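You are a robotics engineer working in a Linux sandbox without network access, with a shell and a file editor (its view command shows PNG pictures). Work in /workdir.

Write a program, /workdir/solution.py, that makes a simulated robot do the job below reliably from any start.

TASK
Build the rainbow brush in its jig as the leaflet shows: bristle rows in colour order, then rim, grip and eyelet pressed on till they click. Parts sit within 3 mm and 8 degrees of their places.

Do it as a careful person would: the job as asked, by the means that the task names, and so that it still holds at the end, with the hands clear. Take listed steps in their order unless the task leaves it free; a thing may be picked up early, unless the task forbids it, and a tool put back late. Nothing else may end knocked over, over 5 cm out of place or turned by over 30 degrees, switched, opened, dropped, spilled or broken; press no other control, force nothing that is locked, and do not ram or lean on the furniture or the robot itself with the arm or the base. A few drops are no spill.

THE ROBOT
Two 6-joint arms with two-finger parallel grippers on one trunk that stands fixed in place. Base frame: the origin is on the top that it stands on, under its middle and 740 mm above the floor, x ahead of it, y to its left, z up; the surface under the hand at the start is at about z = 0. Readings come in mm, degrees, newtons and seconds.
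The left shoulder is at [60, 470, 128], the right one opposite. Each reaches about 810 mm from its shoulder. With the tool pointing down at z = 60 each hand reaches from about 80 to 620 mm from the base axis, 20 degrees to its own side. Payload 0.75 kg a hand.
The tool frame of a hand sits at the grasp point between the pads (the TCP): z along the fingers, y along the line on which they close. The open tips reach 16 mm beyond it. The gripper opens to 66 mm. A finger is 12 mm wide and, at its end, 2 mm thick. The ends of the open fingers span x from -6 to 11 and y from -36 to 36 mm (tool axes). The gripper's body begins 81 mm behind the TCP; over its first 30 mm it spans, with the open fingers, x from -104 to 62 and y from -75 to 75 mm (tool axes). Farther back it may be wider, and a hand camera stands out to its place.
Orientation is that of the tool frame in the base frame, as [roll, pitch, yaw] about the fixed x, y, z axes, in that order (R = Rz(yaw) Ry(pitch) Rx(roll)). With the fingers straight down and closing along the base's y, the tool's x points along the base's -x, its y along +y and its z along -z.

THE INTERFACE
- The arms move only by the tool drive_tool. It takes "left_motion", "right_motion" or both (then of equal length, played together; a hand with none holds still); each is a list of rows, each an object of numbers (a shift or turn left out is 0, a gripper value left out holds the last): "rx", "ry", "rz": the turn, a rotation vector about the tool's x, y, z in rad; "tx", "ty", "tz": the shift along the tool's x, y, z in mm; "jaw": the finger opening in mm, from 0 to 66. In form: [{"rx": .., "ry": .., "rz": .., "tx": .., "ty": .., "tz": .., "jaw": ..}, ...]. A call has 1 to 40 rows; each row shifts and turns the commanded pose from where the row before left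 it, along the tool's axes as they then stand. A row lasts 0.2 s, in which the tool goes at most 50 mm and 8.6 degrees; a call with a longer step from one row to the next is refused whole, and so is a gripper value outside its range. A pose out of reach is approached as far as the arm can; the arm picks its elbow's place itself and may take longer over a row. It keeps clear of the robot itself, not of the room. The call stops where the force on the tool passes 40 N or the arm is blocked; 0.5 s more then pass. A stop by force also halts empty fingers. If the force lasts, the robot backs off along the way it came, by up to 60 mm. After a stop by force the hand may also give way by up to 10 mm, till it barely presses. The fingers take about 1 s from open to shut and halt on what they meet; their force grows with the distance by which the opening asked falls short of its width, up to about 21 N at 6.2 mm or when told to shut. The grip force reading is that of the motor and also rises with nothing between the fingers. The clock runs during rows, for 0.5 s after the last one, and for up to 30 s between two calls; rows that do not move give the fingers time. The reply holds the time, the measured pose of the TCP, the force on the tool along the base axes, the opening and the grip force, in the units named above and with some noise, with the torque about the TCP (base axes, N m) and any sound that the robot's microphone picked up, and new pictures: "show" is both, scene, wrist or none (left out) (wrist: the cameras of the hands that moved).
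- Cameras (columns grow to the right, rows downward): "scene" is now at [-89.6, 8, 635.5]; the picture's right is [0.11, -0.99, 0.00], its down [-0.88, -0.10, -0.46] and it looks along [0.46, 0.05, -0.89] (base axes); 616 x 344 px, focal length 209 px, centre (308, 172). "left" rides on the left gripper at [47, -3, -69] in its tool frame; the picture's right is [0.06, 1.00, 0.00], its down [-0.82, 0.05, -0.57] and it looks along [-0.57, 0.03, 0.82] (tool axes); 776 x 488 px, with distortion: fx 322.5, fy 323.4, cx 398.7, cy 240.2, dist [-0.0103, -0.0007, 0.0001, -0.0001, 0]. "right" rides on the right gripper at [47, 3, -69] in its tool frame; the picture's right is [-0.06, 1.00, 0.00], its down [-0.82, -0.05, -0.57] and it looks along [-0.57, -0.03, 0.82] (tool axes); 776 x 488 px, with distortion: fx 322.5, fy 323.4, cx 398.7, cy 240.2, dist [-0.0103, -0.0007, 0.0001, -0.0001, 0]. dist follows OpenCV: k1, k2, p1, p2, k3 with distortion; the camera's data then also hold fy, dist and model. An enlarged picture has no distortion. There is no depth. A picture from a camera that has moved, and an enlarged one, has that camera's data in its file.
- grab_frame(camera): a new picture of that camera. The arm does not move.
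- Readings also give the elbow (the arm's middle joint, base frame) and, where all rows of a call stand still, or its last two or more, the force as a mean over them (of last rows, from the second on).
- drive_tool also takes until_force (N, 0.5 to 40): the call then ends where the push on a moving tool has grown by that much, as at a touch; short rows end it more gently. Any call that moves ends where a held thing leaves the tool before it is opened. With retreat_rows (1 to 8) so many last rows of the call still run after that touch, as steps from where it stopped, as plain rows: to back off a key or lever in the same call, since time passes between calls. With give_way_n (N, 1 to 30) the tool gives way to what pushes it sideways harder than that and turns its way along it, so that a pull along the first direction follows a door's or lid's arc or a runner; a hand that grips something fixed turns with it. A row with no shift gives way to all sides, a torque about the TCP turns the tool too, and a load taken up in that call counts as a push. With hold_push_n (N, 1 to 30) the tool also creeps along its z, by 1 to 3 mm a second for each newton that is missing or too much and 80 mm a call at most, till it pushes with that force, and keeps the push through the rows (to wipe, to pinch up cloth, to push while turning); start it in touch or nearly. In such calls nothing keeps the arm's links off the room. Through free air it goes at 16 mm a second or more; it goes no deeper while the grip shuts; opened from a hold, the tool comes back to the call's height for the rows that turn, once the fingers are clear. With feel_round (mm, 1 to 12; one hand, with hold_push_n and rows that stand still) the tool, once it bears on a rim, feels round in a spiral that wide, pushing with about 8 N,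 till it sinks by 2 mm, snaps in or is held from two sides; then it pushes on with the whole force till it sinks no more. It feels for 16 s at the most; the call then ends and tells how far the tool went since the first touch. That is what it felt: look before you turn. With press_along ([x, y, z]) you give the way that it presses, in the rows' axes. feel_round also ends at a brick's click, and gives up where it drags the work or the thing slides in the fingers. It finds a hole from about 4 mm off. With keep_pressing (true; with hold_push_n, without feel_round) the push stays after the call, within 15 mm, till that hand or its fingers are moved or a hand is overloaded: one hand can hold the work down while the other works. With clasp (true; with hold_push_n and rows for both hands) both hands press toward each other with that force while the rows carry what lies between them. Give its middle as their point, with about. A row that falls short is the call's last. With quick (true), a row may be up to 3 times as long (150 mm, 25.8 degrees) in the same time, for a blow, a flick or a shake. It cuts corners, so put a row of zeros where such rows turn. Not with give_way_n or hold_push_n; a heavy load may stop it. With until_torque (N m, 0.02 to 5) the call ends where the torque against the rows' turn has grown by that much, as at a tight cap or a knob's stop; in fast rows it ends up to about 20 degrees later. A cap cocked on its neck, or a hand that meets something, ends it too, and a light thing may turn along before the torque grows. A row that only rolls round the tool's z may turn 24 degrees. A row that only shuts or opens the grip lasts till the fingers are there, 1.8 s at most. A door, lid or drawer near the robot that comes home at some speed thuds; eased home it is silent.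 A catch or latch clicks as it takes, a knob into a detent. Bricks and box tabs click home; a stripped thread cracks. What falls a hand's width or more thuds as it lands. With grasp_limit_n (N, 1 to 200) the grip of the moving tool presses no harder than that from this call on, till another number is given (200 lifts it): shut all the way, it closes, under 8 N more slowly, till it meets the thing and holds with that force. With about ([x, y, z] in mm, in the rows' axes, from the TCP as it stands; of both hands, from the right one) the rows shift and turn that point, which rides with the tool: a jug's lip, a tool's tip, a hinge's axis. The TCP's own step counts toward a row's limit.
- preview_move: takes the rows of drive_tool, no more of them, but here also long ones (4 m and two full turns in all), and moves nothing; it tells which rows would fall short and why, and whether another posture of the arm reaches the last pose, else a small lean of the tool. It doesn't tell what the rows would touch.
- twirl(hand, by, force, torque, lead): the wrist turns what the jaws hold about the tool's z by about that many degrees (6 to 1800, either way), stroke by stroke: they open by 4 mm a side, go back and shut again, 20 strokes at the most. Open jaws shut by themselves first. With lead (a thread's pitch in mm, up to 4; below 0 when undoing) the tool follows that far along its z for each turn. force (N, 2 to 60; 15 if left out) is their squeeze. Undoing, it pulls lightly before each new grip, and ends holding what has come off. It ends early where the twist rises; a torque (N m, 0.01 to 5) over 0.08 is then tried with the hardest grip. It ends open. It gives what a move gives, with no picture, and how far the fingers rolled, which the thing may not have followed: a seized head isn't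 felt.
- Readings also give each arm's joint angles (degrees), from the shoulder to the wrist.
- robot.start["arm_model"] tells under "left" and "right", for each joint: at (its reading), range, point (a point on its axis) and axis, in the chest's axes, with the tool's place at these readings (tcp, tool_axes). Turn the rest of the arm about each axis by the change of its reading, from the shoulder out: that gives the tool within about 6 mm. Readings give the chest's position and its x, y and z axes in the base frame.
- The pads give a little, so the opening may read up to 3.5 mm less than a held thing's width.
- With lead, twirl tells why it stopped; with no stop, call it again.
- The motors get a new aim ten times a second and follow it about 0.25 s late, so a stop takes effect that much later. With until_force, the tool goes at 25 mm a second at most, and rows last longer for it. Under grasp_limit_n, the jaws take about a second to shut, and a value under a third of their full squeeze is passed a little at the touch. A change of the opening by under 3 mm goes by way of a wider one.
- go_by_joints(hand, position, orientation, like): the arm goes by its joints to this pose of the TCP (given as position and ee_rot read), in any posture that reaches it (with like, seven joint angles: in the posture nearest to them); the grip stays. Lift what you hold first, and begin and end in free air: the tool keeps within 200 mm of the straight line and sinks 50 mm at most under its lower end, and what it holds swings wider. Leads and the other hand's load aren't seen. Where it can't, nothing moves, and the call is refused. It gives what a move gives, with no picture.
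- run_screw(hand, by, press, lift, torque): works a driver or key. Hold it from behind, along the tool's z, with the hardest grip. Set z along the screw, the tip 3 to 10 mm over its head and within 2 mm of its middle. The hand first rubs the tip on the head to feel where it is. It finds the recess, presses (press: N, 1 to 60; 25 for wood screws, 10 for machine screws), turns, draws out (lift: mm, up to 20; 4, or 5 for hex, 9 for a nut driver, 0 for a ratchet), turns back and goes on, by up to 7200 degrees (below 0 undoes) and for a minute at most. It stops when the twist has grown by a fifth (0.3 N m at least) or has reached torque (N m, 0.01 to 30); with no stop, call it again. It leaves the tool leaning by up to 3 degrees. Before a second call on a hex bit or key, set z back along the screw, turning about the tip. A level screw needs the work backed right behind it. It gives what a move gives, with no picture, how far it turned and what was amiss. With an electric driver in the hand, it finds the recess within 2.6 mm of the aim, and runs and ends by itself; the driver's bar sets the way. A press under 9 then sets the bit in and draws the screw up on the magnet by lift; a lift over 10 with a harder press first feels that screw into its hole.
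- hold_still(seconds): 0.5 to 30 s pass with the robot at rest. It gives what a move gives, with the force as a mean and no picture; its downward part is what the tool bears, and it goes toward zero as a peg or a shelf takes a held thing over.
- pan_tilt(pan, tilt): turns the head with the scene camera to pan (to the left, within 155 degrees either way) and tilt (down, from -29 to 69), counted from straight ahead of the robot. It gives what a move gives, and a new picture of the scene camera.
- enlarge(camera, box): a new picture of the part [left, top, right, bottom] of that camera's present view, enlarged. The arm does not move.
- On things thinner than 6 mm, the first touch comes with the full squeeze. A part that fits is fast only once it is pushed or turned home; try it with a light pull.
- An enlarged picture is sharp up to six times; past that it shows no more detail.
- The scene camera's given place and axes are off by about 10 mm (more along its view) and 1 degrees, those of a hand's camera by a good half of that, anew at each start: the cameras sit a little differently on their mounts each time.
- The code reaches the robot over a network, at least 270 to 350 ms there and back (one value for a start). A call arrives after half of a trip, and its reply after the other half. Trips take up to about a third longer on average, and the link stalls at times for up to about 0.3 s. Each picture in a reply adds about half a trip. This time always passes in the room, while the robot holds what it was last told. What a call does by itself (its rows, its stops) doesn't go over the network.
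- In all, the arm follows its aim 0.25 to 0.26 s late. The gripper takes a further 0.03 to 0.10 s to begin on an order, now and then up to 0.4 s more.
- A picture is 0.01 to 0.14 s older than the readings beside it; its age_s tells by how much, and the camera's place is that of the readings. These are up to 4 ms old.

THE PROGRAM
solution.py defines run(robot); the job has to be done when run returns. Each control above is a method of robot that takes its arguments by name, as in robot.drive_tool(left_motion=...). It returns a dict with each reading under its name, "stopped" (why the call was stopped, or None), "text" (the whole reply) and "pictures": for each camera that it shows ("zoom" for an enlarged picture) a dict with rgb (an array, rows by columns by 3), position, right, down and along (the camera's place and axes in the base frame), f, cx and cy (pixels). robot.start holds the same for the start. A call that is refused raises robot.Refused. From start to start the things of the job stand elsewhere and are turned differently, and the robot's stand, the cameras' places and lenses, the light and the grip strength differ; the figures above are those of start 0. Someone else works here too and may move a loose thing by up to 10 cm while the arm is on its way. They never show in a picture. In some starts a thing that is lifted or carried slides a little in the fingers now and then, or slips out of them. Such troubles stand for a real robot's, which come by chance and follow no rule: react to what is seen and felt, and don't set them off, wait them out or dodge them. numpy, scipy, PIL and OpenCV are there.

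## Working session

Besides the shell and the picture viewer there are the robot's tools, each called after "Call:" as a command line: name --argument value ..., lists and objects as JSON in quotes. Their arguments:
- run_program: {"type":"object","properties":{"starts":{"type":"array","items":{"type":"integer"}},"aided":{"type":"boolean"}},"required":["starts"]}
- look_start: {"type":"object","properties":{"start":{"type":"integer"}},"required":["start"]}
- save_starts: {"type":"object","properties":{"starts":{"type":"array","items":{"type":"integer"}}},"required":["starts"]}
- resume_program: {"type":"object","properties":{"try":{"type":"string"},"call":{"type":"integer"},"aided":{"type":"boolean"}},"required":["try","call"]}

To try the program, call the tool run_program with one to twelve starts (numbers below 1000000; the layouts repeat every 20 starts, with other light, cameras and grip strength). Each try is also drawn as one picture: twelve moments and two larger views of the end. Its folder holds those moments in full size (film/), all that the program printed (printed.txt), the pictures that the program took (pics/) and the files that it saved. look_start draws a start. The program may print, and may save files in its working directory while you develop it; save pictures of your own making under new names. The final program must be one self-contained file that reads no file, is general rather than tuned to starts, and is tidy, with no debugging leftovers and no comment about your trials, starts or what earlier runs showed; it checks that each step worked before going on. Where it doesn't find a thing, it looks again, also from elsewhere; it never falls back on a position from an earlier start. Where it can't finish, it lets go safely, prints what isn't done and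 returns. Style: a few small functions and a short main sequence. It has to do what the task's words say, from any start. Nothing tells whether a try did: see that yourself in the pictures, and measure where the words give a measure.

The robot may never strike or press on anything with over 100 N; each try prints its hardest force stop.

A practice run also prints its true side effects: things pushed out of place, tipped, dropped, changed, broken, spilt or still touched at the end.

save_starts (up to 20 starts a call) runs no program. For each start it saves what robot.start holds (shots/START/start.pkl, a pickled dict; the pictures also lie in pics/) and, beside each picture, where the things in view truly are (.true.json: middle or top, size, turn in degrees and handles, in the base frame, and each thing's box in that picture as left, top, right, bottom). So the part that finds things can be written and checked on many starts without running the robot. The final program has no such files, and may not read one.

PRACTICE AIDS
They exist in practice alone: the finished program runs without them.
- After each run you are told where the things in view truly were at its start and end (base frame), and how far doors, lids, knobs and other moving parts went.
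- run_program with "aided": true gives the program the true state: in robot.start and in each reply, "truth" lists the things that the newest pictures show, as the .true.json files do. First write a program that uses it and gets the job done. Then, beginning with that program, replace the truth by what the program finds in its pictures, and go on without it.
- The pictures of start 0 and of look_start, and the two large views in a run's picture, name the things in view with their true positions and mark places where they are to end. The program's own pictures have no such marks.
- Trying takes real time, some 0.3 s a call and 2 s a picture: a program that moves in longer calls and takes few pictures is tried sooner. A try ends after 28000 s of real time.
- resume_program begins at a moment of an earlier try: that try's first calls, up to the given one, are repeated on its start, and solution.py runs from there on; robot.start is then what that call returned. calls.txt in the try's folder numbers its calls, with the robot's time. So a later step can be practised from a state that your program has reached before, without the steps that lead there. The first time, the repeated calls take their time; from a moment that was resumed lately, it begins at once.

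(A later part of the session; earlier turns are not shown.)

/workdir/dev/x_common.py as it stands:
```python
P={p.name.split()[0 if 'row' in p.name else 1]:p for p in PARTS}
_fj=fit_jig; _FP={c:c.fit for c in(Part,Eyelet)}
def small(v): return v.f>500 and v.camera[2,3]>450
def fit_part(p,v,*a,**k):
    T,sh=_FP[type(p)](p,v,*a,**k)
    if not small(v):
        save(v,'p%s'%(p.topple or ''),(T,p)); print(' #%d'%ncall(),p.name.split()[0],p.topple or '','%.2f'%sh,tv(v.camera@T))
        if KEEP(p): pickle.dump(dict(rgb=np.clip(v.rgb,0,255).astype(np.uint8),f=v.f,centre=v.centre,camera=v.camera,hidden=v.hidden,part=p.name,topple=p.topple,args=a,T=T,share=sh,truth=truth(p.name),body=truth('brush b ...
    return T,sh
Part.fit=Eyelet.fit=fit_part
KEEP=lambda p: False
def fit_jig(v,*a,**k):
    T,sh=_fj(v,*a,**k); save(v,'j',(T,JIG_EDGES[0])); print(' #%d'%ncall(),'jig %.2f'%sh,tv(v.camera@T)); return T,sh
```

```bash
cd /workdir; wc -l src/*.py; cat mk.sh; cat dev/e27.py; cat dev/drop.py dev/m26.py
```

```text
   55 src/a_geom.py
   93 src/b_shapes.py
  337 src/c_vision.py
  289 src/d_arm.py
  127 src/e_parts.py
  187 src/f_bench.py
  453 src/g_work.py
 1541 total
#!/bin/bash
# mk.sh experiment.py [checkpoint.pkl]
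cd /workdir; cat src/[a-g]_*.py dev/dbg.py > solution.py
[ -n "$2" ] && echo "STATE='$(base64 -w0 $2)'" >> solution.py
cat dev/x_common.py $1 >> solution.py
main=final_run
# drops each chosen part once during a carry
DROP=dict(on=False,todo=set(),rng=None,jig=0.55)
_carry=carry; _follow=Arm.follow
def carry(arm,places):
    DROP['on']=arm.part.name in DROP['todo']
    try: return _carry(arm,places)
    finally: DROP['on']=False
def follow(self,poses,*a_,**o):
    if DROP['on'] and self.part and len(poses)>12:
        rng=DROP['rng']; z=np.array([T[2,3] for T in poses]); top=[k for k in range(2,len(poses)-2) if z[k]>z.max()-8]
        xy=abs(apply(inv(self.jig),[T[:3,3] for T in poses])[:,:2]); over=[k for k in top if xy[k,0]<150 and xy[k,1]<56]
        if top:
            ks=over if over and rng.random()<DROP['jig'] else top
            k=max(0,int(rng.choice(ks))-2); rows=[]
            a=rng.choice([0,0,28,-28]) if self.part in ROWS+[EYELET] else rng.choice([0,0,8,-8])
            ps=[poses[0]]*(4 if k<4 else 0)+poses[:k+4]; ps=[T@pose(turn=(0,a*np.clip((j-len(ps)+9)/4,0,1),0)) for j,T in enumerate(ps)]
            for aim in self.aims_along(ps):
                for a in between(self.aim,aim,45,8.3):
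                    row,self.aim=row_between(self.aim,a); rows.append(row)
            rows[-4]['jaw']=min(66.,self.value('opening')+10)
            if len(rows)>40: self.send(rows[:-20]); rows=rows[-20:]
            self.send(rows); self.grip(0); DROP['todo'].discard(self.part.name); DROP['on']=False
            self.send([{}]*3); t=truth(self.part.name)
            print('  DROPPED',self.part.name,ncall(),'in jig',apply(inv(self.jig),t['centre']).round(),t['tilt'])
            self.reply=dict(self.reply,stopped='dropping'); self.stopped=True
            raise Trouble('dropped')
    return _follow(self,poses,*a_,**o)
Arm.follow=follow
_make_safe=make_safe
def make_safe(b):
    if ncall()>LIMIT: raise KeyboardInterrupt
    return _make_safe(b)
LIMIT=1500
def main(robot):
    rng=DROP['rng']=np.random.default_rng(int(abs(robot.start['right_position'][0]*1000+robot.start['left_position'][1]*10)))
    DROP['todo']={p.name for p in PARTS if rng.random()<(0.4 if p in ROWS else 0.8)}; DROP['jig']=0.4
    try: final_run(robot)
    except KeyboardInterrupt: say('limit')
```

```bash
cd /workdir; cat src/a_geom.py src/b_shapes.py
```

```text
import copy
from collections import Counter
from itertools import islice

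import cv2
import numpy as np
from numpy.linalg import inv, norm
from scipy.optimize import least_squares
from scipy.spatial.transform import Rotation


# ------------------------------------------------------------------ geometry (mm, degrees)

def pose(shift=(0, 0, 0), turn=(0, 0, 0)):
    """A 4x4 pose from a shift and a rotation vector."""
    T = np.eye(4)
    T[:3, :3] = cv2.Rodrigues(np.radians(np.array(turn, float)))[0]
    T[:3, 3] = shift
    return T


def turn_of(T):
    return Rotation.from_matrix(T[:3, :3]).as_rotvec(degrees=True)


def flat(x, y, yaw, z=0):
    return pose((x, y, z), (0, 0, yaw))


def yaw_of(T):
    return np.degrees(np.arctan2(T[1, 0] - T[0, 1], T[0, 0] + T[1, 1]))


def apply(T, points):
    return np.asarray(points) @ T[:3, :3].T + T[:3, 3]


def raised(T, dz):
    return pose((0, 0, dz)) @ T


def level(T):
    return flat(T[0, 3], T[1, 3], yaw_of(T), T[2, 3])


def tilt_of(T):
    return np.degrees(np.arccos(np.clip(T[2, 2], -1, 1)))


def between(A, B, step=30, swing=8):
    """Evenly spaced poses after A, up to B."""
    shift, turn = B[:3, 3] - A[:3, 3], turn_of(B @ inv(A))
    n = int(max(1, np.ceil(norm(shift) / step), np.ceil(norm(turn) / swing)))
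    return [pose(A[:3, 3] + shift * k / n, turn * k / n) @ pose(turn=turn_of(A)) for k in range(1, n + 1)]


# ------------------------------------------------------------------ shapes, as lists of convex solids

def oval(a, b, z, power=2, n=32, at=(0, 0)):
    t = np.arange(n) * 2 * np.pi / n
    c, s = np.cos(t), np.sin(t)
    return np.c_[at[0] + a * np.sign(c) * abs(c) ** (2 / power),
                 at[1] + b * np.sign(s) * abs(s) ** (2 / power), np.full(n, z)]


def block(width, length, height, radius):
    """A box with rounded edges, standing on z = 0."""
    ball = np.array(list(np.ndindex(2, 2, 2))[1:], float)
    ball *= radius / norm(ball, axis=1, keepdims=True)
    corner = np.array([width, length, height]) / 2 - radius + ball
    return np.vstack([corner * (1 - 2 * np.array(s)) for s in np.ndindex(2, 2, 2)]) + (0, 0, height / 2)


def row_solids(length, count, pitch):
    solids = [block(9, length, 9, 1.1)]
    for at in [(x, (k - (count - 1) / 2) * pitch) for x in (-2.2, 2.2) for k in range(count)]:
        for sections in (((1.05, 8.7), (0.75, 25.9)), ((1.17, 25.9), (0.95, 28))):
            solids.append(np.vstack([oval(r, r, z, n=6, at=at) for r, z in sections]))
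    return solids


def rim_solids():
    sections = ((62, 29, 0), (62, 29, 8.2), (61.4, 28.4, 8.8), (51.2, 17.6, 8.8), (51.2, 17.6, 4))
    rings = np.stack([oval(a, b, z, 3, 48) for a, b, z in sections], 1)
    return [np.vstack([rings[k - 1], rings[k]]) for k in range(48)]


def eyelet_solids():
    return [np.vstack([oval(r, r, z) for r, z in sections])
            for sections in (((9, 6), (9, 12.5), (7.5, 14)), ((5, 0), (5, 6)))]


def finger_solids(opening, length):
    """The last millimetres of both fingers, in the frame of the fingertips."""
    return [np.array([(x, side * (opening / 2 - 0.1 + y), -d) for d in (0, length)
                      for x in (5 + 0.225 * d, -5 - 0.34 * d) for y in (0.09 * d, 1.55 + 0.36 * d)])
            for side in (1, -1)]


SLOT_LENGTHS = (29.8, 37.8, 42.8, 44.8, 42.8, 37.8, 29.8)
HEAD, POCKET, HOLE = 54, -53, -101      # along the brush body, which is the x axis of the jig


def jig_edges():
    """Points on the jig's edges, their directions, and the sign of the brightness step outwards."""
    def outline(corners, sign, step=2.0):
        for a, b in zip(corners, np.roll(corners, -1, 0)):
            n = max(1, int(norm(b - a) / step) - 1)
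            for k in range(n):
                yield [*(a + (b - a) * (k + 1) / (n + 1)), *(b - a), sign]

    def rectangle(x, width, length, z):
        return np.array([(x + u * width / 2, v * length / 2, z) for u, v in ((-1, -1), (1, -1), (1, 1), (-1, 1))])

    edges = []
    for k, length in enumerate(SLOT_LENGTHS):
        edges += outline(rectangle(HEAD + 14 * (k - 3), 9.8, length, 24), 1)
    edges += outline(oval(55.9, 24.3, 24, 3, 96, (HEAD, 0)), 0, 9)
    edges += [e for e in outline(oval(62, 29, 20, 3, 96, (HEAD, 0)), 0, 9) if e[0] > 0 or abs(e[1]) > 13]
    handle = np.array([(-8, 11.8, 20), (-104, 14, 20), (-112, 12, 20), (-116, 7, 20)])
    edges += [e for e in outline(np.vstack([handle, handle[::-1] * (1, -1, 1)]), 0, 2.5) if e[0] < -9]
    edges += outline(rectangle(POCKET, 60.8, 15.8, 20), 1)
    edges += outline(oval(5.3, 5.3, 20, at=(HOLE, 0)), 1)
    edges += [e for e in outline(rectangle(0, 280, 92, 8), -1, 5) if abs(e[0]) < 134 or abs(e[1]) < 40]
    edges = np.array(edges)
    return edges[:, :3], edges[:, 3:6], edges[:, 6]


JIG_EDGES = jig_edges()
JIG_BLOCK = block(280, 92, 8, 1)
BRUSH_BLOCK = block(240, 62, 44, 1)
LEAFLET_BLOCK = np.array([(x, y, z) for x in (-210, 210) for y, z in ((-96, 0), (96, 0), (0, 265))], float)


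def jig_height(x, y):
    """Roughly how high the jig and the brush stand."""
    brush = (abs((x - HEAD) / 65) ** 3 + abs(y / 32) ** 3 < 1) | ((abs(x + 60) < 59) & (abs(y) < 17))
    return np.where(brush, 22, 8 * ((abs(x) < 142) & (abs(y) < 48)))


def jig_plan(x, y):
    return 2 * ((abs(x) < 140) & (abs(y) < 46)) - ((abs(x) < 160) & (abs(y) < 70))


def leaflet_plan(x, y):
    """The foot of its front."""
    return 2 * ((abs(x) < 210) & (abs(y + 76) < 20)) - ((abs(x) < 240) & (abs(y + 90) < 34))
```

```bash
cd /workdir; cat src/c_vision.py
```

```text
# ------------------------------------------------------------------ fitting shapes to pictures

MAP = np.array([[4, 0, -100], [0, 4, -700], [0, 0, 1]])     # from the cells of a map to the table
TILTS = [(0, 0, 0)] + [axis * angle for axis in np.eye(3)[:2] for angle in (-26, -13, 13, 26)]


class View:
    """An enlarged picture. Poses of things in it are given in the frame of its camera."""

    def __init__(self, picture, balance=1.0):
        rgb = cv2.GaussianBlur(picture["rgb"].astype(np.float32), (0, 0), 0.7)
        self.rgb = rgb * (1 + np.float32(balance - 1) * np.clip((250 - rgb.max(2, keepdims=True)) / 60, 0, 1))
        self.grey = np.sqrt(self.rgb.mean(2) + 5)
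        self.f, self.centre = picture["f"], np.array([picture["cx"], picture["cy"]]) - 0.5
        axes = Rotation.from_matrix(np.array([picture[k] for k in ("right", "down", "along")]).T)
        self.camera = pose(picture["position"], axes.as_rotvec(degrees=True))
        self.hidden = np.zeros(self.grey.shape, np.uint8)
        self.glare = self.tape = np.zeros_like(self.grey)

    def project(self, X):
        return X[..., :2] / np.maximum(X[..., 2:], 5) * self.f + self.centre

    def ray(self, uv):
        return np.append((uv - self.centre) / self.f, 1)

    def normals(self, T, points, directions):
        X = apply(T, points)
        uv = self.project(X)
        t = self.project(X + 0.01 * directions @ T[:3, :3].T) - uv
        return uv, t[:, ::-1] * (-1, 1) / (norm(t, axis=1, keepdims=True) + 1e-12)

    def sees(self, uv):
        inside = np.all((uv > 4) & (uv < np.array(self.grey.shape[::-1]) - 5), axis=1)
        return inside & (pixel(self.hidden, uv) == 0)

    def hulls(self, T, solids):
        for solid in solids:
            uv = np.clip(self.project(apply(T, solid)), -9e3, 9e3).astype(np.float32)
            order = cv2.convexHull(uv, returnPoints=False).ravel()
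            yield solid[order], uv[order]

    def mask(self, T, solids):
        mask = np.zeros(self.grey.shape, np.uint8)
        for _, uv in self.hulls(T, solids):
            cv2.fillConvexPoly(mask, np.rint(uv * 16).astype(np.int32), 1, cv2.LINE_8, 4)
        return mask

    def hide(self, T, solids, margin=4):
        self.hidden |= grown(self.mask(T, solids), margin)

    def disc(self, diameter):
        """A disc as large as one of this diameter on the table."""
        size = int(diameter * self.f / self.camera[2, 3] / 2) * 2 + 1
        return cv2.getStructuringElement(cv2.MORPH_ELLIPSE if size < 20 else cv2.MORPH_RECT, (size, size))

    def without(self, things, margin):
        """A copy in which these things, each a pose in the room and its solids, hide what is behind them."""
        rest = copy.copy(self)
        rest.hidden = self.hidden.copy()
        for T, solids in things:
            rest.hide(inv(self.camera) @ T, solids, margin)
        return rest

    def around(self, point, radius):
        """The piece of the picture around a point."""
        X, piece = apply(inv(self.camera), point), copy.copy(self)
        low, high = (np.maximum(self.project(X) + side * radius * self.f / X[2], 0).astype(int) for side in (-1, 1))
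        piece.centre = self.centre - low
        piece.rgb, piece.grey, piece.hidden, piece.glare, piece.tape = (
            image[low[1]:high[1], low[0]:high[0]] for image in (self.rgb, self.grey, self.hidden, self.glare, self.tape))
        return piece

    def silhouette(self, T, solids, step=4):
        """Points of the solids that lie on their common outline, with the outline's directions."""
        points, directions = [], []
        for corners, uv in self.hulls(T, solids):
            along = np.r_[0, np.cumsum(norm(np.roll(uv, -1, 0) - uv, axis=1))]
            s = np.arange(step / 2, min(along[-1], 5e3), step)
            k = np.searchsorted(along, s, "right") - 1
            side = np.roll(corners, -1, 0)[k] - corners[k]
            points.append(corners[k] + side * ((s - along[k]) / np.diff(along)[k])[:, None])
            directions.append(-side)
        points, directions, mask = np.vstack(points), np.vstack(directions), self.mask(T, solids)
        uv, n = self.normals(T, points, directions)
        outer = (pixel(mask, uv + 1.6 * n) == 0) & (pixel(mask, uv + 3.5 * n) == 0)
        return points[outer], directions[outer]


def pixel(image, uv):
    u, v = np.rint(uv).astype(int).T
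    return image[np.clip(v, 0, image.shape[0] - 1), np.clip(u, 0, image.shape[1] - 1)]


def grown(mask, margin):
    return cv2.dilate(mask, cv2.getStructuringElement(cv2.MORPH_ELLIPSE, (2 * margin + 1,) * 2))


def profiles(image, uv, n, reach):
    """The image along each normal, from inside to outside."""
    steps = np.arange(-reach, reach + 1)[None, :, None]
    lines = [((uv + k * n[:, ::-1] * (-1, 1))[:, None] + steps * n[:, None]).astype(np.float32) for k in (-1.2, 0, 1.2)]
    return np.mean([cv2.remap(image, line, None, cv2.INTER_LINEAR, borderMode=cv2.BORDER_REPLICATE) for line in lines], 0)


def strongest(steps):
    """For each profile of steps, the place and height of its best peak, near ones preferred."""
    a, b, c = steps[:, :-2], steps[:, 1:-1], steps[:, 2:]
    s = np.arange(b.shape[1]) - b.shape[1] // 2
    score = np.where((b >= a) & (b >= c), np.sqrt(np.maximum(b, 0)), 0) * np.exp(-0.8 * (s / s[-1]) ** 2)
    k = np.arange(len(b)), score.argmax(1)
    offset = s[k[1]] + np.clip((a[k] - c[k]) / np.minimum(2 * (a[k] - 2 * b[k] + c[k]), -1e-6), -0.5, 0.5)
    return offset, np.where(score[k] > 0, b[k], 0)


def grey_steps(view, signs):
    def measure(uv, n, reach):
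        p = profiles(view.grey, uv, n, reach + 2)
        steps = p[:, 2:] - p[:, :-2]
        offset, height = strongest(np.where(signs[:, None] == 0, abs(steps), steps * signs[:, None]))
        return offset, np.clip((height - 0.08) / 0.25, 0, 1)
    return measure


def any_steps(view):
    image = np.sqrt(view.rgb + 5)

    def measure(uv, n, reach):
        p = profiles(image, uv, n, reach + 2)
        offset, height = strongest(norm(p[:, 2:] - p[:, :-2], axis=2))
        return offset, np.clip((height - 0.12) / 0.4, 0, 1)
    return measure


def colour_steps(view, likeness):
    image = np.dstack([view.rgb, likeness])

    def measure(uv, n, reach):
        p = profiles(image, uv, n, reach + 4)
        gate = (0.1 + p[:, :-6, 3]) * (1 - 0.7 * p[:, 6:, 3])
        steps = norm(p[:, 4:-2, :3] - p[:, 2:-4, :3], axis=2)
        offset, height = strongest(steps * cv2.blur(gate, (5, 1)))
        return offset, np.clip((height - 1.5) / 5, 0, 1)
    return measure


def refine(view, T, edges, measure, spread, reaches, expected=None):
    """Moves the pose T till its edges lie on those of the picture.

    spread tells how far each of its six coordinates may be from the expected pose.
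    Gives the pose, and the share of the visible edges that the picture confirms."""
    expected, stiffness, share = T if expected is None else expected, 1 / np.square(spread), 0
    for reach in reaches:
        points, directions = edges(T)
        if len(points) < 12:
            return T, 0
        uv, n = view.normals(T, points, directions)
        offset, weight = measure(uv, n, reach)
        goal, seen, scale = uv + offset[:, None] * n, view.sees(uv), max(1, reach / 3)
        for _ in range(4):
            X = apply(T, points)
            miss = ((goal - view.project(X)) * n).sum(1)
            pull = (view.f / X[:, 2:] * np.c_[n, -(n * X[:, :2]).sum(1) / X[:, 2]]) @ T[:3, :3]
            J = np.c_[pull, np.radians(np.cross(points, pull))]
            w = 0.2 * weight * seen / (scale + miss ** 2 / scale) ** 2
            back = inv(T) @ expected
            x = np.linalg.solve(J.T @ (J * w[:, None]) + np.diag(stiffness),
                                J.T @ (w * miss) + stiffness * np.r_[back[:3, 3], turn_of(back)])
            T = T @ pose(x[:3], x[3:])
        share = (weight * seen * (abs(miss) < 1.2)).sum() / max(seen.sum(), 40)
    return T, share


def best(fits):
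    return max(fits, key=lambda fit: fit[1])


def on_plane(view, T, uv, height):
    """Where the ray through a pixel meets the plane z = height of the pose T, in the frame of T."""
    eye, ray = inv(T)[:3, 3], view.ray(uv) @ T[:3, :3]
    return eye + ray * (height - eye[2]) / ray[2]


def shifted(view, T, anchor, shift):
    """The pose, slid in its own xy plane so that the anchor point moves by some pixels."""
    return T @ pose(on_plane(view, T, view.project(apply(T, anchor)) + shift, anchor[2]) - anchor)


def search_edges(view, guesses, edges, signs, reach):
    """The guess, shifted by up to reach pixels, whose edges meet the most brightness steps."""
    small = cv2.resize(cv2.GaussianBlur(view.grey, (0, 0), 2), None, fx=1 / 3, fy=1 / 3, interpolation=cv2.INTER_AREA)
    gu, gv = (np.pad(cv2.Sobel(small, -1, k, 1 - k) / 8, reach) for k in (1, 0))
    shifts, found = np.arange(-reach // 3, reach // 3 + 1), []
    for T in guesses:
        points, directions = edges(T)
        uv, n = view.normals(T, points, directions)
        seen = view.sees(uv)
        if seen.sum() < 12:
            continue
        u, v = (np.rint((uv[seen] - 1) / 3).astype(int) + reach).T
        at = v[:, None, None] + shifts[:, None], u[:, None, None] + shifts
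        sign = np.broadcast_to(signs, seen.shape)[seen, None, None]
        step = gu[at] * n[seen, 0, None, None] + gv[at] * n[seen, 1, None, None]
        _, score, _, peak = cv2.minMaxLoc(np.clip(np.where(sign == 0, abs(step), step * sign), -0.3, 0.3).sum(0))
        found.append((score, shifted(view, T, points[seen].mean(0), 3 * shifts[list(peak)])))
    return max(found, key=lambda f: f[0])[1] if found else guesses[0]


def search_region(view, likeness, guesses, solids, reach):
    """The guesses, each shifted by up to reach pixels to match a patch of colour; the best first."""
    def half(image):
        return np.pad(cv2.resize(image.astype(np.float32), None, fx=0.5, fy=0.5, interpolation=cv2.INTER_AREA), reach + 4)

    votes, r, found = half((3 * likeness - 1) * (1 - view.hidden)), reach // 2, []
    for T in guesses:
        mask = half(view.mask(T, solids))
        around = grown(mask, 2)
        x, y, w, h = cv2.boundingRect((around > 0).astype(np.uint8))
        if w:
            template = (1.4 * mask - 0.4 * around)[y:y + h, x:x + w]
            scores = cv2.matchTemplate(votes[y - r:y + h + r, x - r:x + w + r], template, cv2.TM_CCORR)
            _, score, _, peak = cv2.minMaxLoc(scores)
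            found.append((score, shifted(view, T, np.vstack(solids).mean(0), 2 * (np.array(peak) - r))))
    return [T for _, T in sorted(found, key=lambda f: -f[0])]


def fit_jig(view, T, reach, spread):
    points, directions, signs = JIG_EDGES
    if reach:
        guesses = [pose((0, 0, dz)) @ T @ flat(0, 0, yaw) for yaw in (-6, -3, 0, 3, 6) for dz in (-12, -6, 0, 6, 12)]
        T = search_edges(view, guesses, lambda _: (points, directions), signs, reach)
    return refine(view, T, lambda _: (points, directions), grey_steps(view, signs), spread, (12, 9, 6, 4, 3, 3))


def white_balance(view, T):
    """The gains that make the jig at the pose T look grey."""
    rgb = view.rgb[(view.mask(T, [JIG_BLOCK]) > view.hidden) & (view.rgb.max(2) < 245) & (view.rgb.min(2) > 70)]
    grey = np.median(rgb / rgb.mean(1, keepdims=True), 0) if len(rgb) > 200 else np.ones(3)
    return 1 / grey


def fit_fingers(view, T, opening):
    def edges(T):
        points, directions = view.silhouette(T, finger_solids(opening, 50), 3)
        return points[points[:, 2] > -30], directions[points[:, 2] > -30]

    guesses = [search_edges(view, [pose((0, 0, dz)) @ T], edges, 1, 120) for dz in range(-20, 21, 4)]
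    return best(refine(view, guess, edges, grey_steps(view, np.ones(1)), (9, 9, 9, 0.5, 0.5, 0.5), (12, 9, 6, 4, 3, 3))
                for guess in guesses)


def likeness(view, part):
    """How much each pixel has the colour of the part, from 0 to 1; less than that on the tape."""
    hue, saturation, _ = cv2.split(cv2.cvtColor(view.rgb / 255, cv2.COLOR_RGB2HSV))
    off = abs((hue - part.hue + 180) % 360 - 180)
    like = np.clip(2 - off / part.hue_range, 0, 1) * np.clip((saturation - part.saturation) / 0.12, 0, 1)
    like = np.where(view.tape * part.yellow, np.float32(-0.1), like)
    return np.maximum(like, view.glare) if part.topple or part.size[2] < 20 else like


def mark_glare(view, jig):
    """Small pale spots beside the jig: the lamps shining in the top of a part, whatever its colour."""
    value = view.rgb.max(2)
    ground = cv2.morphologyEx(value, cv2.MORPH_OPEN, view.disc(22))
    view.glare = np.clip((value - 1.1 * ground - 10) / 20, 0, 1) * np.clip((view.rgb.min(2) - 140) / 30, 0, 1)
    view.glare *= 1 - grown(view.mask(inv(view.camera) @ jig, [JIG_BLOCK, BRUSH_BLOCK]), 2)


def mark_tape(view):
    """The yellow tape on the table. Unlike the yellow parts it has no fine detail."""
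    yellow = (np.maximum(likeness(view, ROWS[2]), likeness(view, EYELET)) > 0.2).astype(np.uint8)
    rgb = np.clip(view.rgb, 0, 255).astype(np.uint8)
    fine = cv2.absdiff(rgb, cv2.medianBlur(rgb, max(5, len(view.disc(5))))).max(2) * yellow
    detail = cv2.blur(fine.astype(np.float32), view.disc(7).shape) > 8
    view.tape = grown(yellow, 2) > cv2.dilate(detail.astype(np.uint8), view.disc(10))


def patches(view, part):
    """Patches of the part's colour: how badly the size of each agrees with it, and where it lies on the table."""
    mask = ((likeness(view, part) > 0.5) & (view.hidden == 0)).astype(np.uint8)
    mask = cv2.morphologyEx(cv2.morphologyEx(mask, cv2.MORPH_CLOSE, view.disc(5)), cv2.MORPH_OPEN, view.disc(3))
    _, _, stats, centres = cv2.connectedComponentsWithStats(mask)
    found = []
    for area, centre in zip(stats[1:, 4], centres[1:]):
        point = on_plane(view, inv(view.camera), centre, 11) * (1, 1, 0)
        if area > 12 and (view.camera[:3, :3] @ view.ray(centre))[2] < -0.2 and on_table(point):
            share = area / max(1, view.mask(inv(view.camera) @ pose(point), part.solids).sum())
            if 0.15 < share < 4:
                found.append((abs(np.log(share)), point))
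    return sorted(found, key=lambda f: f[0])


def fit_standing(view, part, point, reach=22):
    """The pose of a part that stands within some millimetres of a point on the table, and the share confirmed."""
    view = view.around(point, part.size.max() / 2 + reach + 25)
    guesses = [inv(view.camera) @ flat(*point[:2], yaw, point[2]) for yaw in range(0, 360 // len(part.turns), 10)]
    T, share = part.fit(view, guesses, int(reach * view.f / guesses[0][2, 3]), (9, 9, 3, 0.5, 2 if part.topple else 0.5, 9))
    place = level(view.camera @ T)
    return place, share - 0.03 * max(0, abs(place[2, 3] - point[2]) - 4)


def fit_askew(view, part, point):
    """The same for a part that has fallen onto something, and lies higher than the table or aslant."""
    view = view.around(point, part.size.max() / 2 + 70)
    guesses = [inv(view.camera) @ flat(*point[:2], yaw, z) @ pose(turn=tilt)
               for z in (8, 22, 38) for tilt in TILTS for yaw in range(0, 360 // len(part.turns), 12)]
    T, share = part.fit(view, guesses, int(40 * view.f / guesses[0][2, 3]), (9,) * 6)
    return view.camera @ T, share


def on_table(point):
    return -150 < point[0] < 700 and abs(point[1]) < 580 and norm(point) > 55


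def from_above(view, image):
    """The picture laid out on the table, in the cells of MAP."""
    lens = np.array([[view.f, 0, view.centre[0]], [0, view.f, view.centre[1]], [0, 0, 1]])
    return cv2.warpPerspective(image, inv(lens @ inv(view.camera)[:3, [0, 1, 3]] @ MAP), (300, 350))


def find_pale(view, plan, yaws):
    """Where in front of the robot a pale figure lies. plan(x, y) tells where it is pale (1) and the ground dark (-1)."""
    top = from_above(view, np.sqrt(view.rgb.min(2)))
    x, y, found = *np.meshgrid(*[np.arange(-240, 241, 4)] * 2), []
    for yaw in yaws:
        c, s = np.cos(np.radians(yaw)), np.sin(np.radians(yaw))
        figure = plan(c * x + s * y, c * y - s * x)
        kernel = (figure > 0) / (figure > 0).sum() - (figure < 0) / (figure < 0).sum()
        _, score, _, (u, v) = cv2.minMaxLoc(cv2.filter2D(top, -1, kernel)[100:250, 45:230])
        found.append((flat(*(MAP @ (u + 45, v + 100, 1))[:2], yaw), score))
    return best(found)[0]


def clutter(view):
    """The cells of MAP in or near which there is anything but bare table or mat."""
    steps = cv2.morphologyEx(np.log(view.rgb + 90), cv2.MORPH_GRADIENT, np.ones((3, 3)))
    return grown((from_above(view, steps.max(2)) > 0.125).astype(np.uint8), 3)
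```

```bash
cd /workdir; cat src/d_arm.py src/e_parts.py
```

```text
# ------------------------------------------------------------------ the arms

SHOULDERS = {"left": np.array([60, 470, 128.]), "right": np.array([60, -470, 128.])}
JOINT_AXES = np.eye(3)[[2, 1, 1, 2, 1, 2]]
LINKS = ((0, 0, 0), (0, 0, 0), (60, 0, 300), (0, 0, 300), (0, 0, 0), (0, 0, 0))
LIMITS = np.array([(-165, -95, 41, -70, 15, -168), (165, 67, 170, 70, 120, 168)])
FRICTION = np.array([0.29, 0.7, 0.55, 0.12, 0.1, 0.22])     # degrees by which a turning joint trails its aim
STIFFNESS = np.array([43, 265, 227, 10.4, 37, 10.4])        # N m per radian
TIPS = pose((0, 0, 16))                 # the fingertips in the tool frame
HAND = 216                              # from the wrist to the fingertips
FAR = 640                               # the greatest distance from a shoulder at which a part is handled well
DOWN = pose(turn=(180, 0, 0))
HAND_BODY = np.array([(x, y, z) for x in np.linspace(-104, 62, 7) for y in np.linspace(-75, 75, 7) for z in (-97, -130, -160)]
                     + [(x, y, -250) for x in (-40, 40) for y in (-40, 40)])
HAND_POINTS = np.vstack([HAND_BODY, *finger_solids(40, 60)])


class Trouble(Exception):
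    """A step has not worked."""


def forward(side, q):
    """The pose of the fingertips at the joint angles q."""
    T = pose(SHOULDERS[side])
    for link, axis, angle in zip(LINKS, JOINT_AXES, q):
        T = T @ pose(link, axis * angle)
    return T @ pose((0, 0, HAND))


def joints(side, T):
    """The joint angles for a pose of the fingertips; the arm is stretched towards one out of reach."""
    x, y, z = T[:3, 3] - HAND * T[:3, 2] - SHOULDERS[side]
    upper, crank = np.hypot(60, 300), np.arctan2(60, 300)
    bend = np.arccos(np.clip((x * x + y * y + z * z - upper ** 2 - 300 ** 2) / (600 * upper), -1, 1))
    lift = np.arctan2(np.hypot(x, y), z) - np.arctan2(300 * np.sin(bend), upper + 300 * np.cos(bend)) - crank
    waist, lift, elbow = np.degrees([np.arctan2(y, x), lift, bend + crank])
    M = inv(flat(0, 0, waist) @ pose(turn=(0, lift + elbow, 0))) @ T
    wrist = np.degrees([np.arctan2(M[1, 2], M[0, 2]), np.arccos(M[2, 2]), np.arctan2(M[2, 1], -M[2, 0])])
    return np.r_[waist, lift, elbow, wrist]


def sag(q):
    """How far gravity bends the joints from their aims."""
    upper, fore, hand = np.sin(np.radians([q[1] + 11.3, q[1] + q[2], q[1] + q[2] + q[4]]))
    return np.array([0, 1.1 * upper + 0.56 * fore + 0.18 * hand, 0.56 * fore + 0.13 * hand, 0, 0.2 * hand, 0])


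def strain(side, q, force):
    """How far the aims must lie beyond the joints for the fingertips to push with this force."""
    levers = np.array([forward(side, q + step)[:3, 3] - forward(side, q)[:3, 3] for step in np.eye(6)]) / np.radians(1000)
    return np.degrees(levers @ force / STIFFNESS)


def sweep(side, A, B):
    """Poses from A to B along which the joints turn evenly and the height changes evenly, with a soft start and stop."""
    a, b = joints(side, A), joints(side, B)

    def at(share):
        T = forward(side, a + (b - a) * share)
        return raised(T, A[2, 3] + (B[2, 3] - A[2, 3]) * share - T[2, 3])

    steps = [inv(at(k / 6)) @ at((k + 1) / 6) for k in range(6)]
    n = int(6 * max(max(norm(S[:3, 3]) / 28, norm(turn_of(S)) / 6.5) for S in steps)) + 4
    speed = np.minimum(3, np.minimum(np.arange(n) + 1, n - np.arange(n)))
    return [at(share) for share in np.cumsum(speed) / speed.sum()]


def row_between(A, B):
    """The row of drive_tool that leads from one pose of the fingertips to another, and the pose that it leads to."""
    step = TIPS @ inv(A) @ B @ inv(TIPS)
    shift, turn = step[:3, 3].round(1), np.radians(turn_of(step)).round(4)
    row = dict(zip(("tx", "ty", "tz", "rx", "ry", "rz"), np.r_[shift, turn].tolist()))
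    return row, A @ inv(TIPS) @ pose(shift, np.degrees(turn)) @ TIPS


class Arm:
    """One arm. Its poses are those of the fingertips, corrected by what its camera has measured."""

    def __init__(self, robot, side):
        self.robot, self.side, self.reply = robot, side, robot.start
        self.read_mount = inv(self.reading()) @ View(robot.start["pictures"][side]).camera
        self.mount = self.read_mount    # the camera, seen from the fingertips
        self.offsets = np.zeros(6)      # true joint angles less their readings
        self.balance = 1                # white balance of the camera
        self.measured = False           # whether these three have been found
        self.aim = None                 # the pose last commanded
        self.stopped = False            # whether a stop has left that pose unsure
        self.lag = 0                    # by how much the joints have fallen short of the last move
        self.jig = None                 # the jig, as this arm has seen it
        self.leaflet = None             # seen from the jig
        self.part = self.held = None    # what the fingers hold, and its pose seen from their tips
        self.missed = []                # the ways of taking a part that have failed since one last worked
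        self.heard = ""                 # the sounds since the last part was fitted

    def value(self, name):
        return self.reply[self.side + "_" + name]

    def reading(self):
        turn = Rotation.from_euler("xyz", self.value("ee_rot"), degrees=True).as_rotvec(degrees=True)
        return pose(self.value("position"), turn) @ TIPS

    def corrected(self, reading):
        return forward(self.side, joints(self.side, reading) + self.offsets)

    def where(self):
        return self.corrected(self.reading())

    def solids(self):
        """The room that the arm takes up, at the most."""
        T, cube = self.where(), block(130, 130, 130, 1) - (0, 0, 65)
        ends = SHOULDERS[self.side], self.value("elbow"), apply(T, (0, 0, -HAND)), T[:3, 3]
        return [np.vstack([a + cube, b + cube]) for a, b in zip(ends, ends[1:])] + [apply(T, HAND_BODY)]

    def aim_for(self, T, lead=0):
        q = joints(self.side, T) - self.offsets
        return forward(self.side, q - sag(q) + lead)

    def room(self, T):
        """How far the hand stays from the leaflet, and its body from the table and the brush."""
        x, y, height = apply(inv(level(self.jig)) @ T, HAND_BODY).T
        u, v, z = abs(apply(inv(level(self.jig) @ self.leaflet) @ T, HAND_POINTS)).T
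        return min(np.max([u - 210, 0.94 * (v - 96 * (1 - z / 265)), z - 265], 0).min(),
                   np.min(height + 5 - 40 * (abs(x) < 130) * (abs(y) < 45)))

    def spare(self, T):
        """How many degrees are left to the nearest end of a joint."""
        q = joints(self.side, T) - self.offsets
        return np.min([q - LIMITS[0], LIMITS[1] - q])

    def reaches(self, T):
        return self.spare(T) > 0 and self.room(T) > 15

    def ease(self, T):
        """How well the arm gets to a pose, from 0 (not or barely) to 4 (with plenty of room all round)."""
        body, shoulder = apply(T, HAND_BODY)[:, :2], SHOULDERS[self.side][:2]
        from_mast = min(norm(body, axis=1).min(), norm(np.linspace(shoulder, apply(T, (0, 0, -HAND))[:2], 30), axis=1).min() - 40)
        gaps = self.room(T) - 10, from_mast - 15, norm(body - shoulder, axis=1).min() - 50
        return int(np.clip(min(2 * self.spare(T), *gaps) / 10, 0, 4))

    def aims_along(self, poses, forces=None, trim=0):
        """Aims for a path, with each joint ahead of it by its friction and by the force to push with."""
        aims, last = [], joints(self.side, self.where())
        for k, T in enumerate(poses):
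            q = joints(self.side, T)
            lead = FRICTION * np.clip((q - last) / 0.05, -1, 1) + trim
            aims.append(self.aim_for(T, lead if forces is None else lead + strain(self.side, q, forces[k])))
            last = q
        return aims

    def preview(self, poses):
        rows, aim = [], self.aim
        for goal in self.aims_along(poses)[::-(len(poses) // 41 + 1)][::-1]:
            row, aim = row_between(aim, goal)
            rows.append(row)
        return self.robot.preview_move(**{self.side + "_motion": rows})["text"]

    def can_be_at(self, T):
        if not self.reaches(T):
            return False
        verdict = self.preview([T])
        return "fall short" not in verdict or "another posture of the arm reaches" in verdict

    def drawn_in(self, T, radius):
        """The pose, brought to this distance from the shoulder."""
        out = (T[:3, 3] - SHOULDERS[self.side]) * (1, 1, 0)
        return pose(out * (radius / norm(out) - 1)) @ T

    def paths(self, goal, height, below):
        """Free paths to a pose: up to the given height, across, and down, with room to go on below."""
        further = [pose((x, y, -below)) @ goal for x, y in ((0, 0), (3, 0), (0, 3), (-3, 0), (0, -3))] if below else []
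        for radius in (None, 400, 320, 240) if self.reaches(goal) and self.can_be_at(raised(goal, -below)) else ():
            start = self.where()
            A, B = (raised(T, max(0, height - T[2, 3])) for T in (start, goal))
            stops = [A, B] if radius is None else [A, self.drawn_in(A, radius), self.drawn_in(B, radius), B]
            path = between(start, A, 15) + sum((sweep(self.side, *leg) for leg in zip(stops, stops[1:])), [])
            path += between(B, goal, 12)
            if min(map(self.room, path)) > min(14, self.room(start) - 2) and "fall short" not in self.preview(path + further):
                yield path

    def try_going(self, goals, height=65, below=0, **options):
        """Goes to the first of the poses to which there is a free path. Tells which that is, or gives None."""
        for k, goal in enumerate(goals):
            for path in self.paths(goal, height, below):
                try:
                    self.follow(path, **options)
                    return k
                except Trouble:
                    if self.reply["stopped"]:
                        raise
                    self.swing(self.where())
        return None

    def go(self, goals, *ways, **options):
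        k = self.try_going(goals, *ways, **options)
        if k is None:
            raise Trouble("there is no free path for the %s arm" % self.side)
        return k

    def swing(self, T):
        """Goes by the joints, through free air. After this the commanded pose is known exactly."""
        aim = self.aim_for(T)
        tool = aim @ inv(TIPS)
        self.reply = self.robot.go_by_joints(
            hand=self.side, position=tool[:3, 3].tolist(), like=self.value("joint angles"),
            orientation=Rotation.from_matrix(tool[:3, :3]).as_euler("xyz", degrees=True).tolist())
        self.heard += self.reply.get("heard") or ""
        self.stopped = bool(self.reply["stopped"])
        self.aim = self.aim_for(self.where()) if self.stopped else aim

    def send(self, rows, **options):
        """One call of drive_tool. Tells what has cut it short, if anything has."""
        self.reply = self.robot.drive_tool(**{self.side + "_motion": rows}, **options)
        self.heard += self.reply.get("heard") or ""
        hitch = self.reply["stopped"] or ("out of reach" if "out of reach" in self.reply["text"] else None)
        if hitch or options:
            self.aim, self.stopped = self.aim_for(self.where()), True
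        return hitch

    def drive(self, aims, jaw=None):
        """Commands one row for each of these poses."""
        rows = []
        for goal in aims:
            for aim in between(self.aim, goal, 45, 8.3):
                row, self.aim = row_between(self.aim, aim)
                rows.append(row)
        if jaw is not None:
            rows[0]["jaw"] = float(jaw)
        for k in range(0, len(rows), 40):
            if hitch := self.send(rows[k:k + 40]):
                raise Trouble("the %s arm was %s" % (self.side, hitch))

    def follow(self, poses, forces=None, trim=0, jaw=None):
        aims = self.aims_along(poses, forces, trim)
        self.drive(aims + aims[-1:] * 2, jaw)
        self.lag = trim + joints(self.side, poses[-1]) - joints(self.side, self.where())
        if norm((self.where() - poses[-1])[:3, 3]) > 15 and not self.stopped:
            self.stopped = True
            raise Trouble("the %s arm does not get where it is sent" % self.side)

    def move(self, T, step=10, **options):
        self.follow(between(self.where(), T, step, 4), **options)

    def sink_to(self, T):
        """Goes down to a pose in steps, each of which makes up for the lag of the one before."""
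        self.move(raised(T, 5), 6)
        self.move(T, 3, trim=self.lag)
        if norm((self.where() - T)[:3, 3]) > 2.5:
            print("  resink", (self.where() - T)[:3, 3])  # DEBUG
            self.move(T, 3, trim=self.lag)

    def rise(self, dz, step=10):
        self.move(raised(self.where(), dz), step)
        if self.stopped:
            self.swing(self.where())

    def grip(self, opening):
        self.drive([self.aim], np.clip(opening, 0, 66))

    def park(self):
        out = np.sign(SHOULDERS[self.side][1])
        parked = flat(233, 570 * out, 180 + 30 * out, 300) @ DOWN
        if self.aim is None:
            self.swing(parked)
        elif norm((self.where() - parked)[:3, 3]) > 40 and self.try_going([parked], 75) is None:
            self.go([parked], 160)

    def look(self, box=(104, 0, 676, 360)):
        """An enlarged picture of the hand camera, with the fingers marked as hiding things."""
        view = View(self.robot.enlarge(camera=self.side, box=list(box))["pictures"]["zoom"], self.balance)
        view.reading = view.camera @ inv(self.read_mount)
        view.camera = self.corrected(view.reading) @ self.mount
        view.hide(inv(self.mount), finger_solids(self.value("opening"), 60))
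        return view

    def facing(self, point, yaw, distance, lean=0):
        """The pose from which the camera looks at a point."""
        T = flat(0, 0, yaw) @ DOWN @ pose(turn=(0, lean, 0))
        return pose(point - apply(T @ self.mount, (0, -0.15 * distance, distance))) @ T

    def views_of(self, point, distance, size):
        """Pictures of a place on the table, each from another side and so many pixels wide of it."""
        top = max(0, 192 - int(size))
        ahead = joints(self.side, pose(point) @ DOWN)[0] + 180
        for rolls in ((0, 40, -40), (80, 120, 155), (-80, -120, -155)):
            poses = [self.facing(point, ahead + roll, distance + more, lean)
                     for more, lean in ((0, 0), (0, -20), (30, 15)) for roll in rolls]
            if self.try_going(poses, jaw=66) is not None:
                yield self.look((388 - int(1.59 * size), top, 388 + int(1.59 * size), top + 2 * int(size)))

# ------------------------------------------------------------------ the parts

class Part:
    """A part of the brush. Its frame lies in the middle of its underside; the fingers close along its y axis."""

    slips = (0, 0, 6), (0, 4.5, 0), (0, 9, 0)   # (x, y, turn) by which a fit to a picture is apt to be off
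    rest, topple, endwise = np.eye(4), 0, False     # for a shape that has tipped over: how, by how much and which way

    def __init__(self, name, solids, colour, home, depth, lead, tilt, slack, height, holds,
                 leans=(8, 0, 16), turns=(0, 180), span=None, rests=()):
        self.name, self.solids, self.home = name, solids, home
        self.hue, self.hue_range, self.saturation = colour
        self.yellow = 30 < self.hue < 60
        self.size = np.ptp(np.vstack(solids), axis=0)
        self.depth = depth                      # from where it enters its seat down to where it is home
        self.lead = np.array(lead, float)       # the point that enters first
        self.tilt = np.array(tilt, float)       # how it is tilted to enter
        self.slack = np.array([*slack, 0])      # how far from the wall of its seat it is set down
        self.height = height                    # where the fingertips take it
        self.holds = holds                      # places (x, y, turn, width) to take it by; it is fitted by the first
        self.leans = leans                      # the leans of the hand with which it is fitted, best first
        self.turns = turns                      # the turns about z that leave it the same
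        self.span = span                        # for a part that clicks: the opening with which to press on it
        self.upright = self
        self.lying = [self.toppled(*rest) for rest in rests]

    def grasp(self, lean, hold):
        return flat(*hold[:3], self.height) @ pose(turn=(0, lean, 0)) @ DOWN

    def outline(self, view, T):
        return view.silhouette(T, self.solids)

    def fit(self, view, guesses, reach, spread):
        """The best pose near one of the guesses, and the share of the outline that the picture confirms."""
        def edges(T):
            return self.outline(view, T)

        def try_from(starts):
            for T in starts:
                if best(fits)[1] < 0.85:
                    T, share = refine(view, T, edges, colour_steps(view, like), spread, (8, 6, 4, 3, 3))
                    if share:
                        uv, n = view.normals(T, *edges(T))
                        spill = (pixel(like, uv + 5 * n) * view.sees(uv + 5 * n)).sum() / view.sees(uv).sum().clip(1)
                        fits.append((T, share - spill, share))

        like, fits = likeness(view, self), [(guesses[0], -1, 0)]
        try_from(guesses[:1])
        try_from(search_region(view, like, guesses, self.solids, reach)[:5])
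        if best(fits)[2] > 0.2:
            try_from([best(fits)[0] @ flat(*side * np.array(slip)) for slip in self.slips for side in (-1, 1)])
        return best(fits)[::2]

    def seated(self):
        """What is still seen of the part when it is home."""
        shape, surface = copy.copy(self), self.depth - 0.3 if self in ROWS + [GRIP] else 0
        shape.solids = [np.maximum(solid, (-99, -99, surface)) for solid in self.solids]
        return shape

    def toppled(self, angle, endwise=False):
        """The shape of the part when it has tipped over, with its top towards x. It is taken by its first solid, or lengthwise."""
        shape, turn = copy.copy(self), pose(turn=(0, angle, 0)) @ flat(0, 0, 90 * endwise)
        middle = apply(turn, self.solids[0].mean(0))
        shape.rest = pose((-middle[0], 0, -apply(turn, np.vstack(self.solids))[:, 2].min())) @ turn
        shape.solids = [apply(shape.rest, solid) for solid in self.solids]
        shape.topple, shape.endwise, shape.turns, shape.lying = angle, endwise, self.turns if angle == 180 else (0,), []
        shape.height = max(4.5, shape.solids[0][:, 2].mean() - 2)
        low, high = np.vstack(shape.solids).min(0), np.vstack(shape.solids).max(0)
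        shape.holds = [(0, 0, turn, high[1] - low[1]) for turn in (180, 0)]
        shape.holds += [((low[0] + high[0]) / 2, 0, turn, high[0] - low[0]) for turn in (90, -90) if 85 < angle < 100]
        return shape


class Eyelet(Part):
    """It is polished and mirrors whatever is near, so it is known by its edges rather than by its colour."""

    slips = (1.5, 0, 0), (0, 1.5, 0)
    rings = [oval(r, r, z, n=n) for r, z, n in (
        (2.6, 14, 30), (2.6, 0, 30), (7.5, 14, 60), (5, 0, 40), (9, 12.5, 40), (9, 6, 40), (5, 6, 20))]

    def outline(self, view, T):
        eye, points, directions = inv(T @ self.rest)[:3, 3], np.zeros((0, 3)), np.zeros((0, 3))
        across = np.cross(eye, (0, 0, 1)) / norm(eye[:2])
        sides = np.array([side * across * (5 if z < 6 else 9) + (0, 0, z) for side in (-1, 1) for z in np.r_[0.8:12:0.4]])
        for edge, along in [(ring, np.cross(ring, (0, 0, 1))) for ring in self.rings] + [(sides, 0 * sides + (0, 0, 1))]:
            rays = edge[:, None] + np.r_[0.7:20][:, None] * eye / norm(eye)
            inside = norm(rays[..., :2], axis=2) < np.interp(rays[..., 2], (0, 6, 6.01, 12.5, 14), (5, 5, 9, 9, 7.5), 0, 0)
            uv, taken = (view.project(apply(T @ self.rest, p)) for p in (edge, points))
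            new = (norm(uv[:, None] - taken, axis=2).min(1, initial=99) > 4) & ~inside.any(1)
            points, directions = np.vstack([points, edge[new]]), np.vstack([directions, along[new]])
        even = np.unique(view.project(apply(T @ self.rest, points)) // (0.7 * view.f / norm(eye)), return_index=True, axis=0)[1]
        return apply(self.rest, points[even]), directions[even] @ self.rest[:3, :3].T

    def fit(self, view, guesses, reach, spread):
        def edges(T):
            return self.outline(view, T)

        def fit_from(T):
            return refine(view, T, edges, measure, spread, (6, 4, 3, 3))

        measure, like = any_steps(view), likeness(view, self)
        starts = [T for k in range(0, len(guesses), 3) for T in (
            search_edges(view, guesses[k:k + 3], edges, 0, reach), *search_region(view, like, guesses[k:k + 3], self.solids, reach)[:1])]
        fits = [fit_from(T) for T in guesses[:1] + starts]
        fits += [fit_from(best(fits)[0] @ flat(*side * np.array(slip))) for slip in self.slips for side in (-1, 1)]
        T, share = best(fits)
        return (T @ flat(0, 0, yaw_of(inv(T) @ guesses[0])) if len(self.turns) > 2 else T), share


def bristle_row(k, colour, hue, hue_range, count, pitch):
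    length = SLOT_LENGTHS[k] - 0.8
    return Part(colour + " bristle row", row_solids(length, count, pitch), (hue, hue_range, 0.12 if colour == "purple" else 0.25),
                flat(HEAD + 14 * (k - 3), 0, 0, 15), 9, (4.5, length / 2, 0), (-120 / length, 12, 0), (-1.4, -2.3), 15,
                [(0, 0, 0, (count - 1) * pitch + 2), (0, 0, 90, 6.5)], rests=((94,), (108, True)))


ROWS = [bristle_row(k, *row) for k, row in enumerate([
    ("red", 1, 6, 4, 5.33), ("orange", 16, 6, 6, 4.78), ("yellow", 48, 8, 7, 4.42), ("green", 103, 12, 7, 4.45),
    ("teal", 185, 12, 7, 4.42), ("blue", 229, 11, 6, 4.78), ("purple", 261, 11, 4, 5.33)])]
RIM = Part("brush rim", rim_solids(), (327, 15, 0.08), flat(HEAD, 0, 0, 20), 4, (50, 17, 0), (-2, 1.5, 0), (1.2, 1.2), 3,
           [(0, 0, 0, 58), (0, 23.3, 0, 11), (0, -23.3, 0, 11), (56.6, 0, 90, 11), (-56.6, 0, 90, 11)], (8, 0), span=46)
GRIP = Part("handle grip", [block(60, 15, 11, 2)], (327, 15, 0.08), flat(POCKET, 0, 0, 16), 4, (30, 7.5, 0), (-8, 2.5, 0), (-1.6, -1.4), 7,
            [(0, 0, 0, 15), (20, 0, 0, 15), (-20, 0, 0, 15)], span=2)
EYELET = Eyelet("hanging eyelet", eyelet_solids(), (39, 12, 0.2), flat(HOLE, 0, 0, 14), 6, (5, 0, 0), (0, 24, 0), (-3.2, 0), 7.5,
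                [(0, 0, 0, 18)], (0, -8, 8), range(0, 360, 30), span=5, rests=((32,), (57,), (90,), (180,)))
PARTS = ROWS + [RIM, GRIP, EYELET]
```

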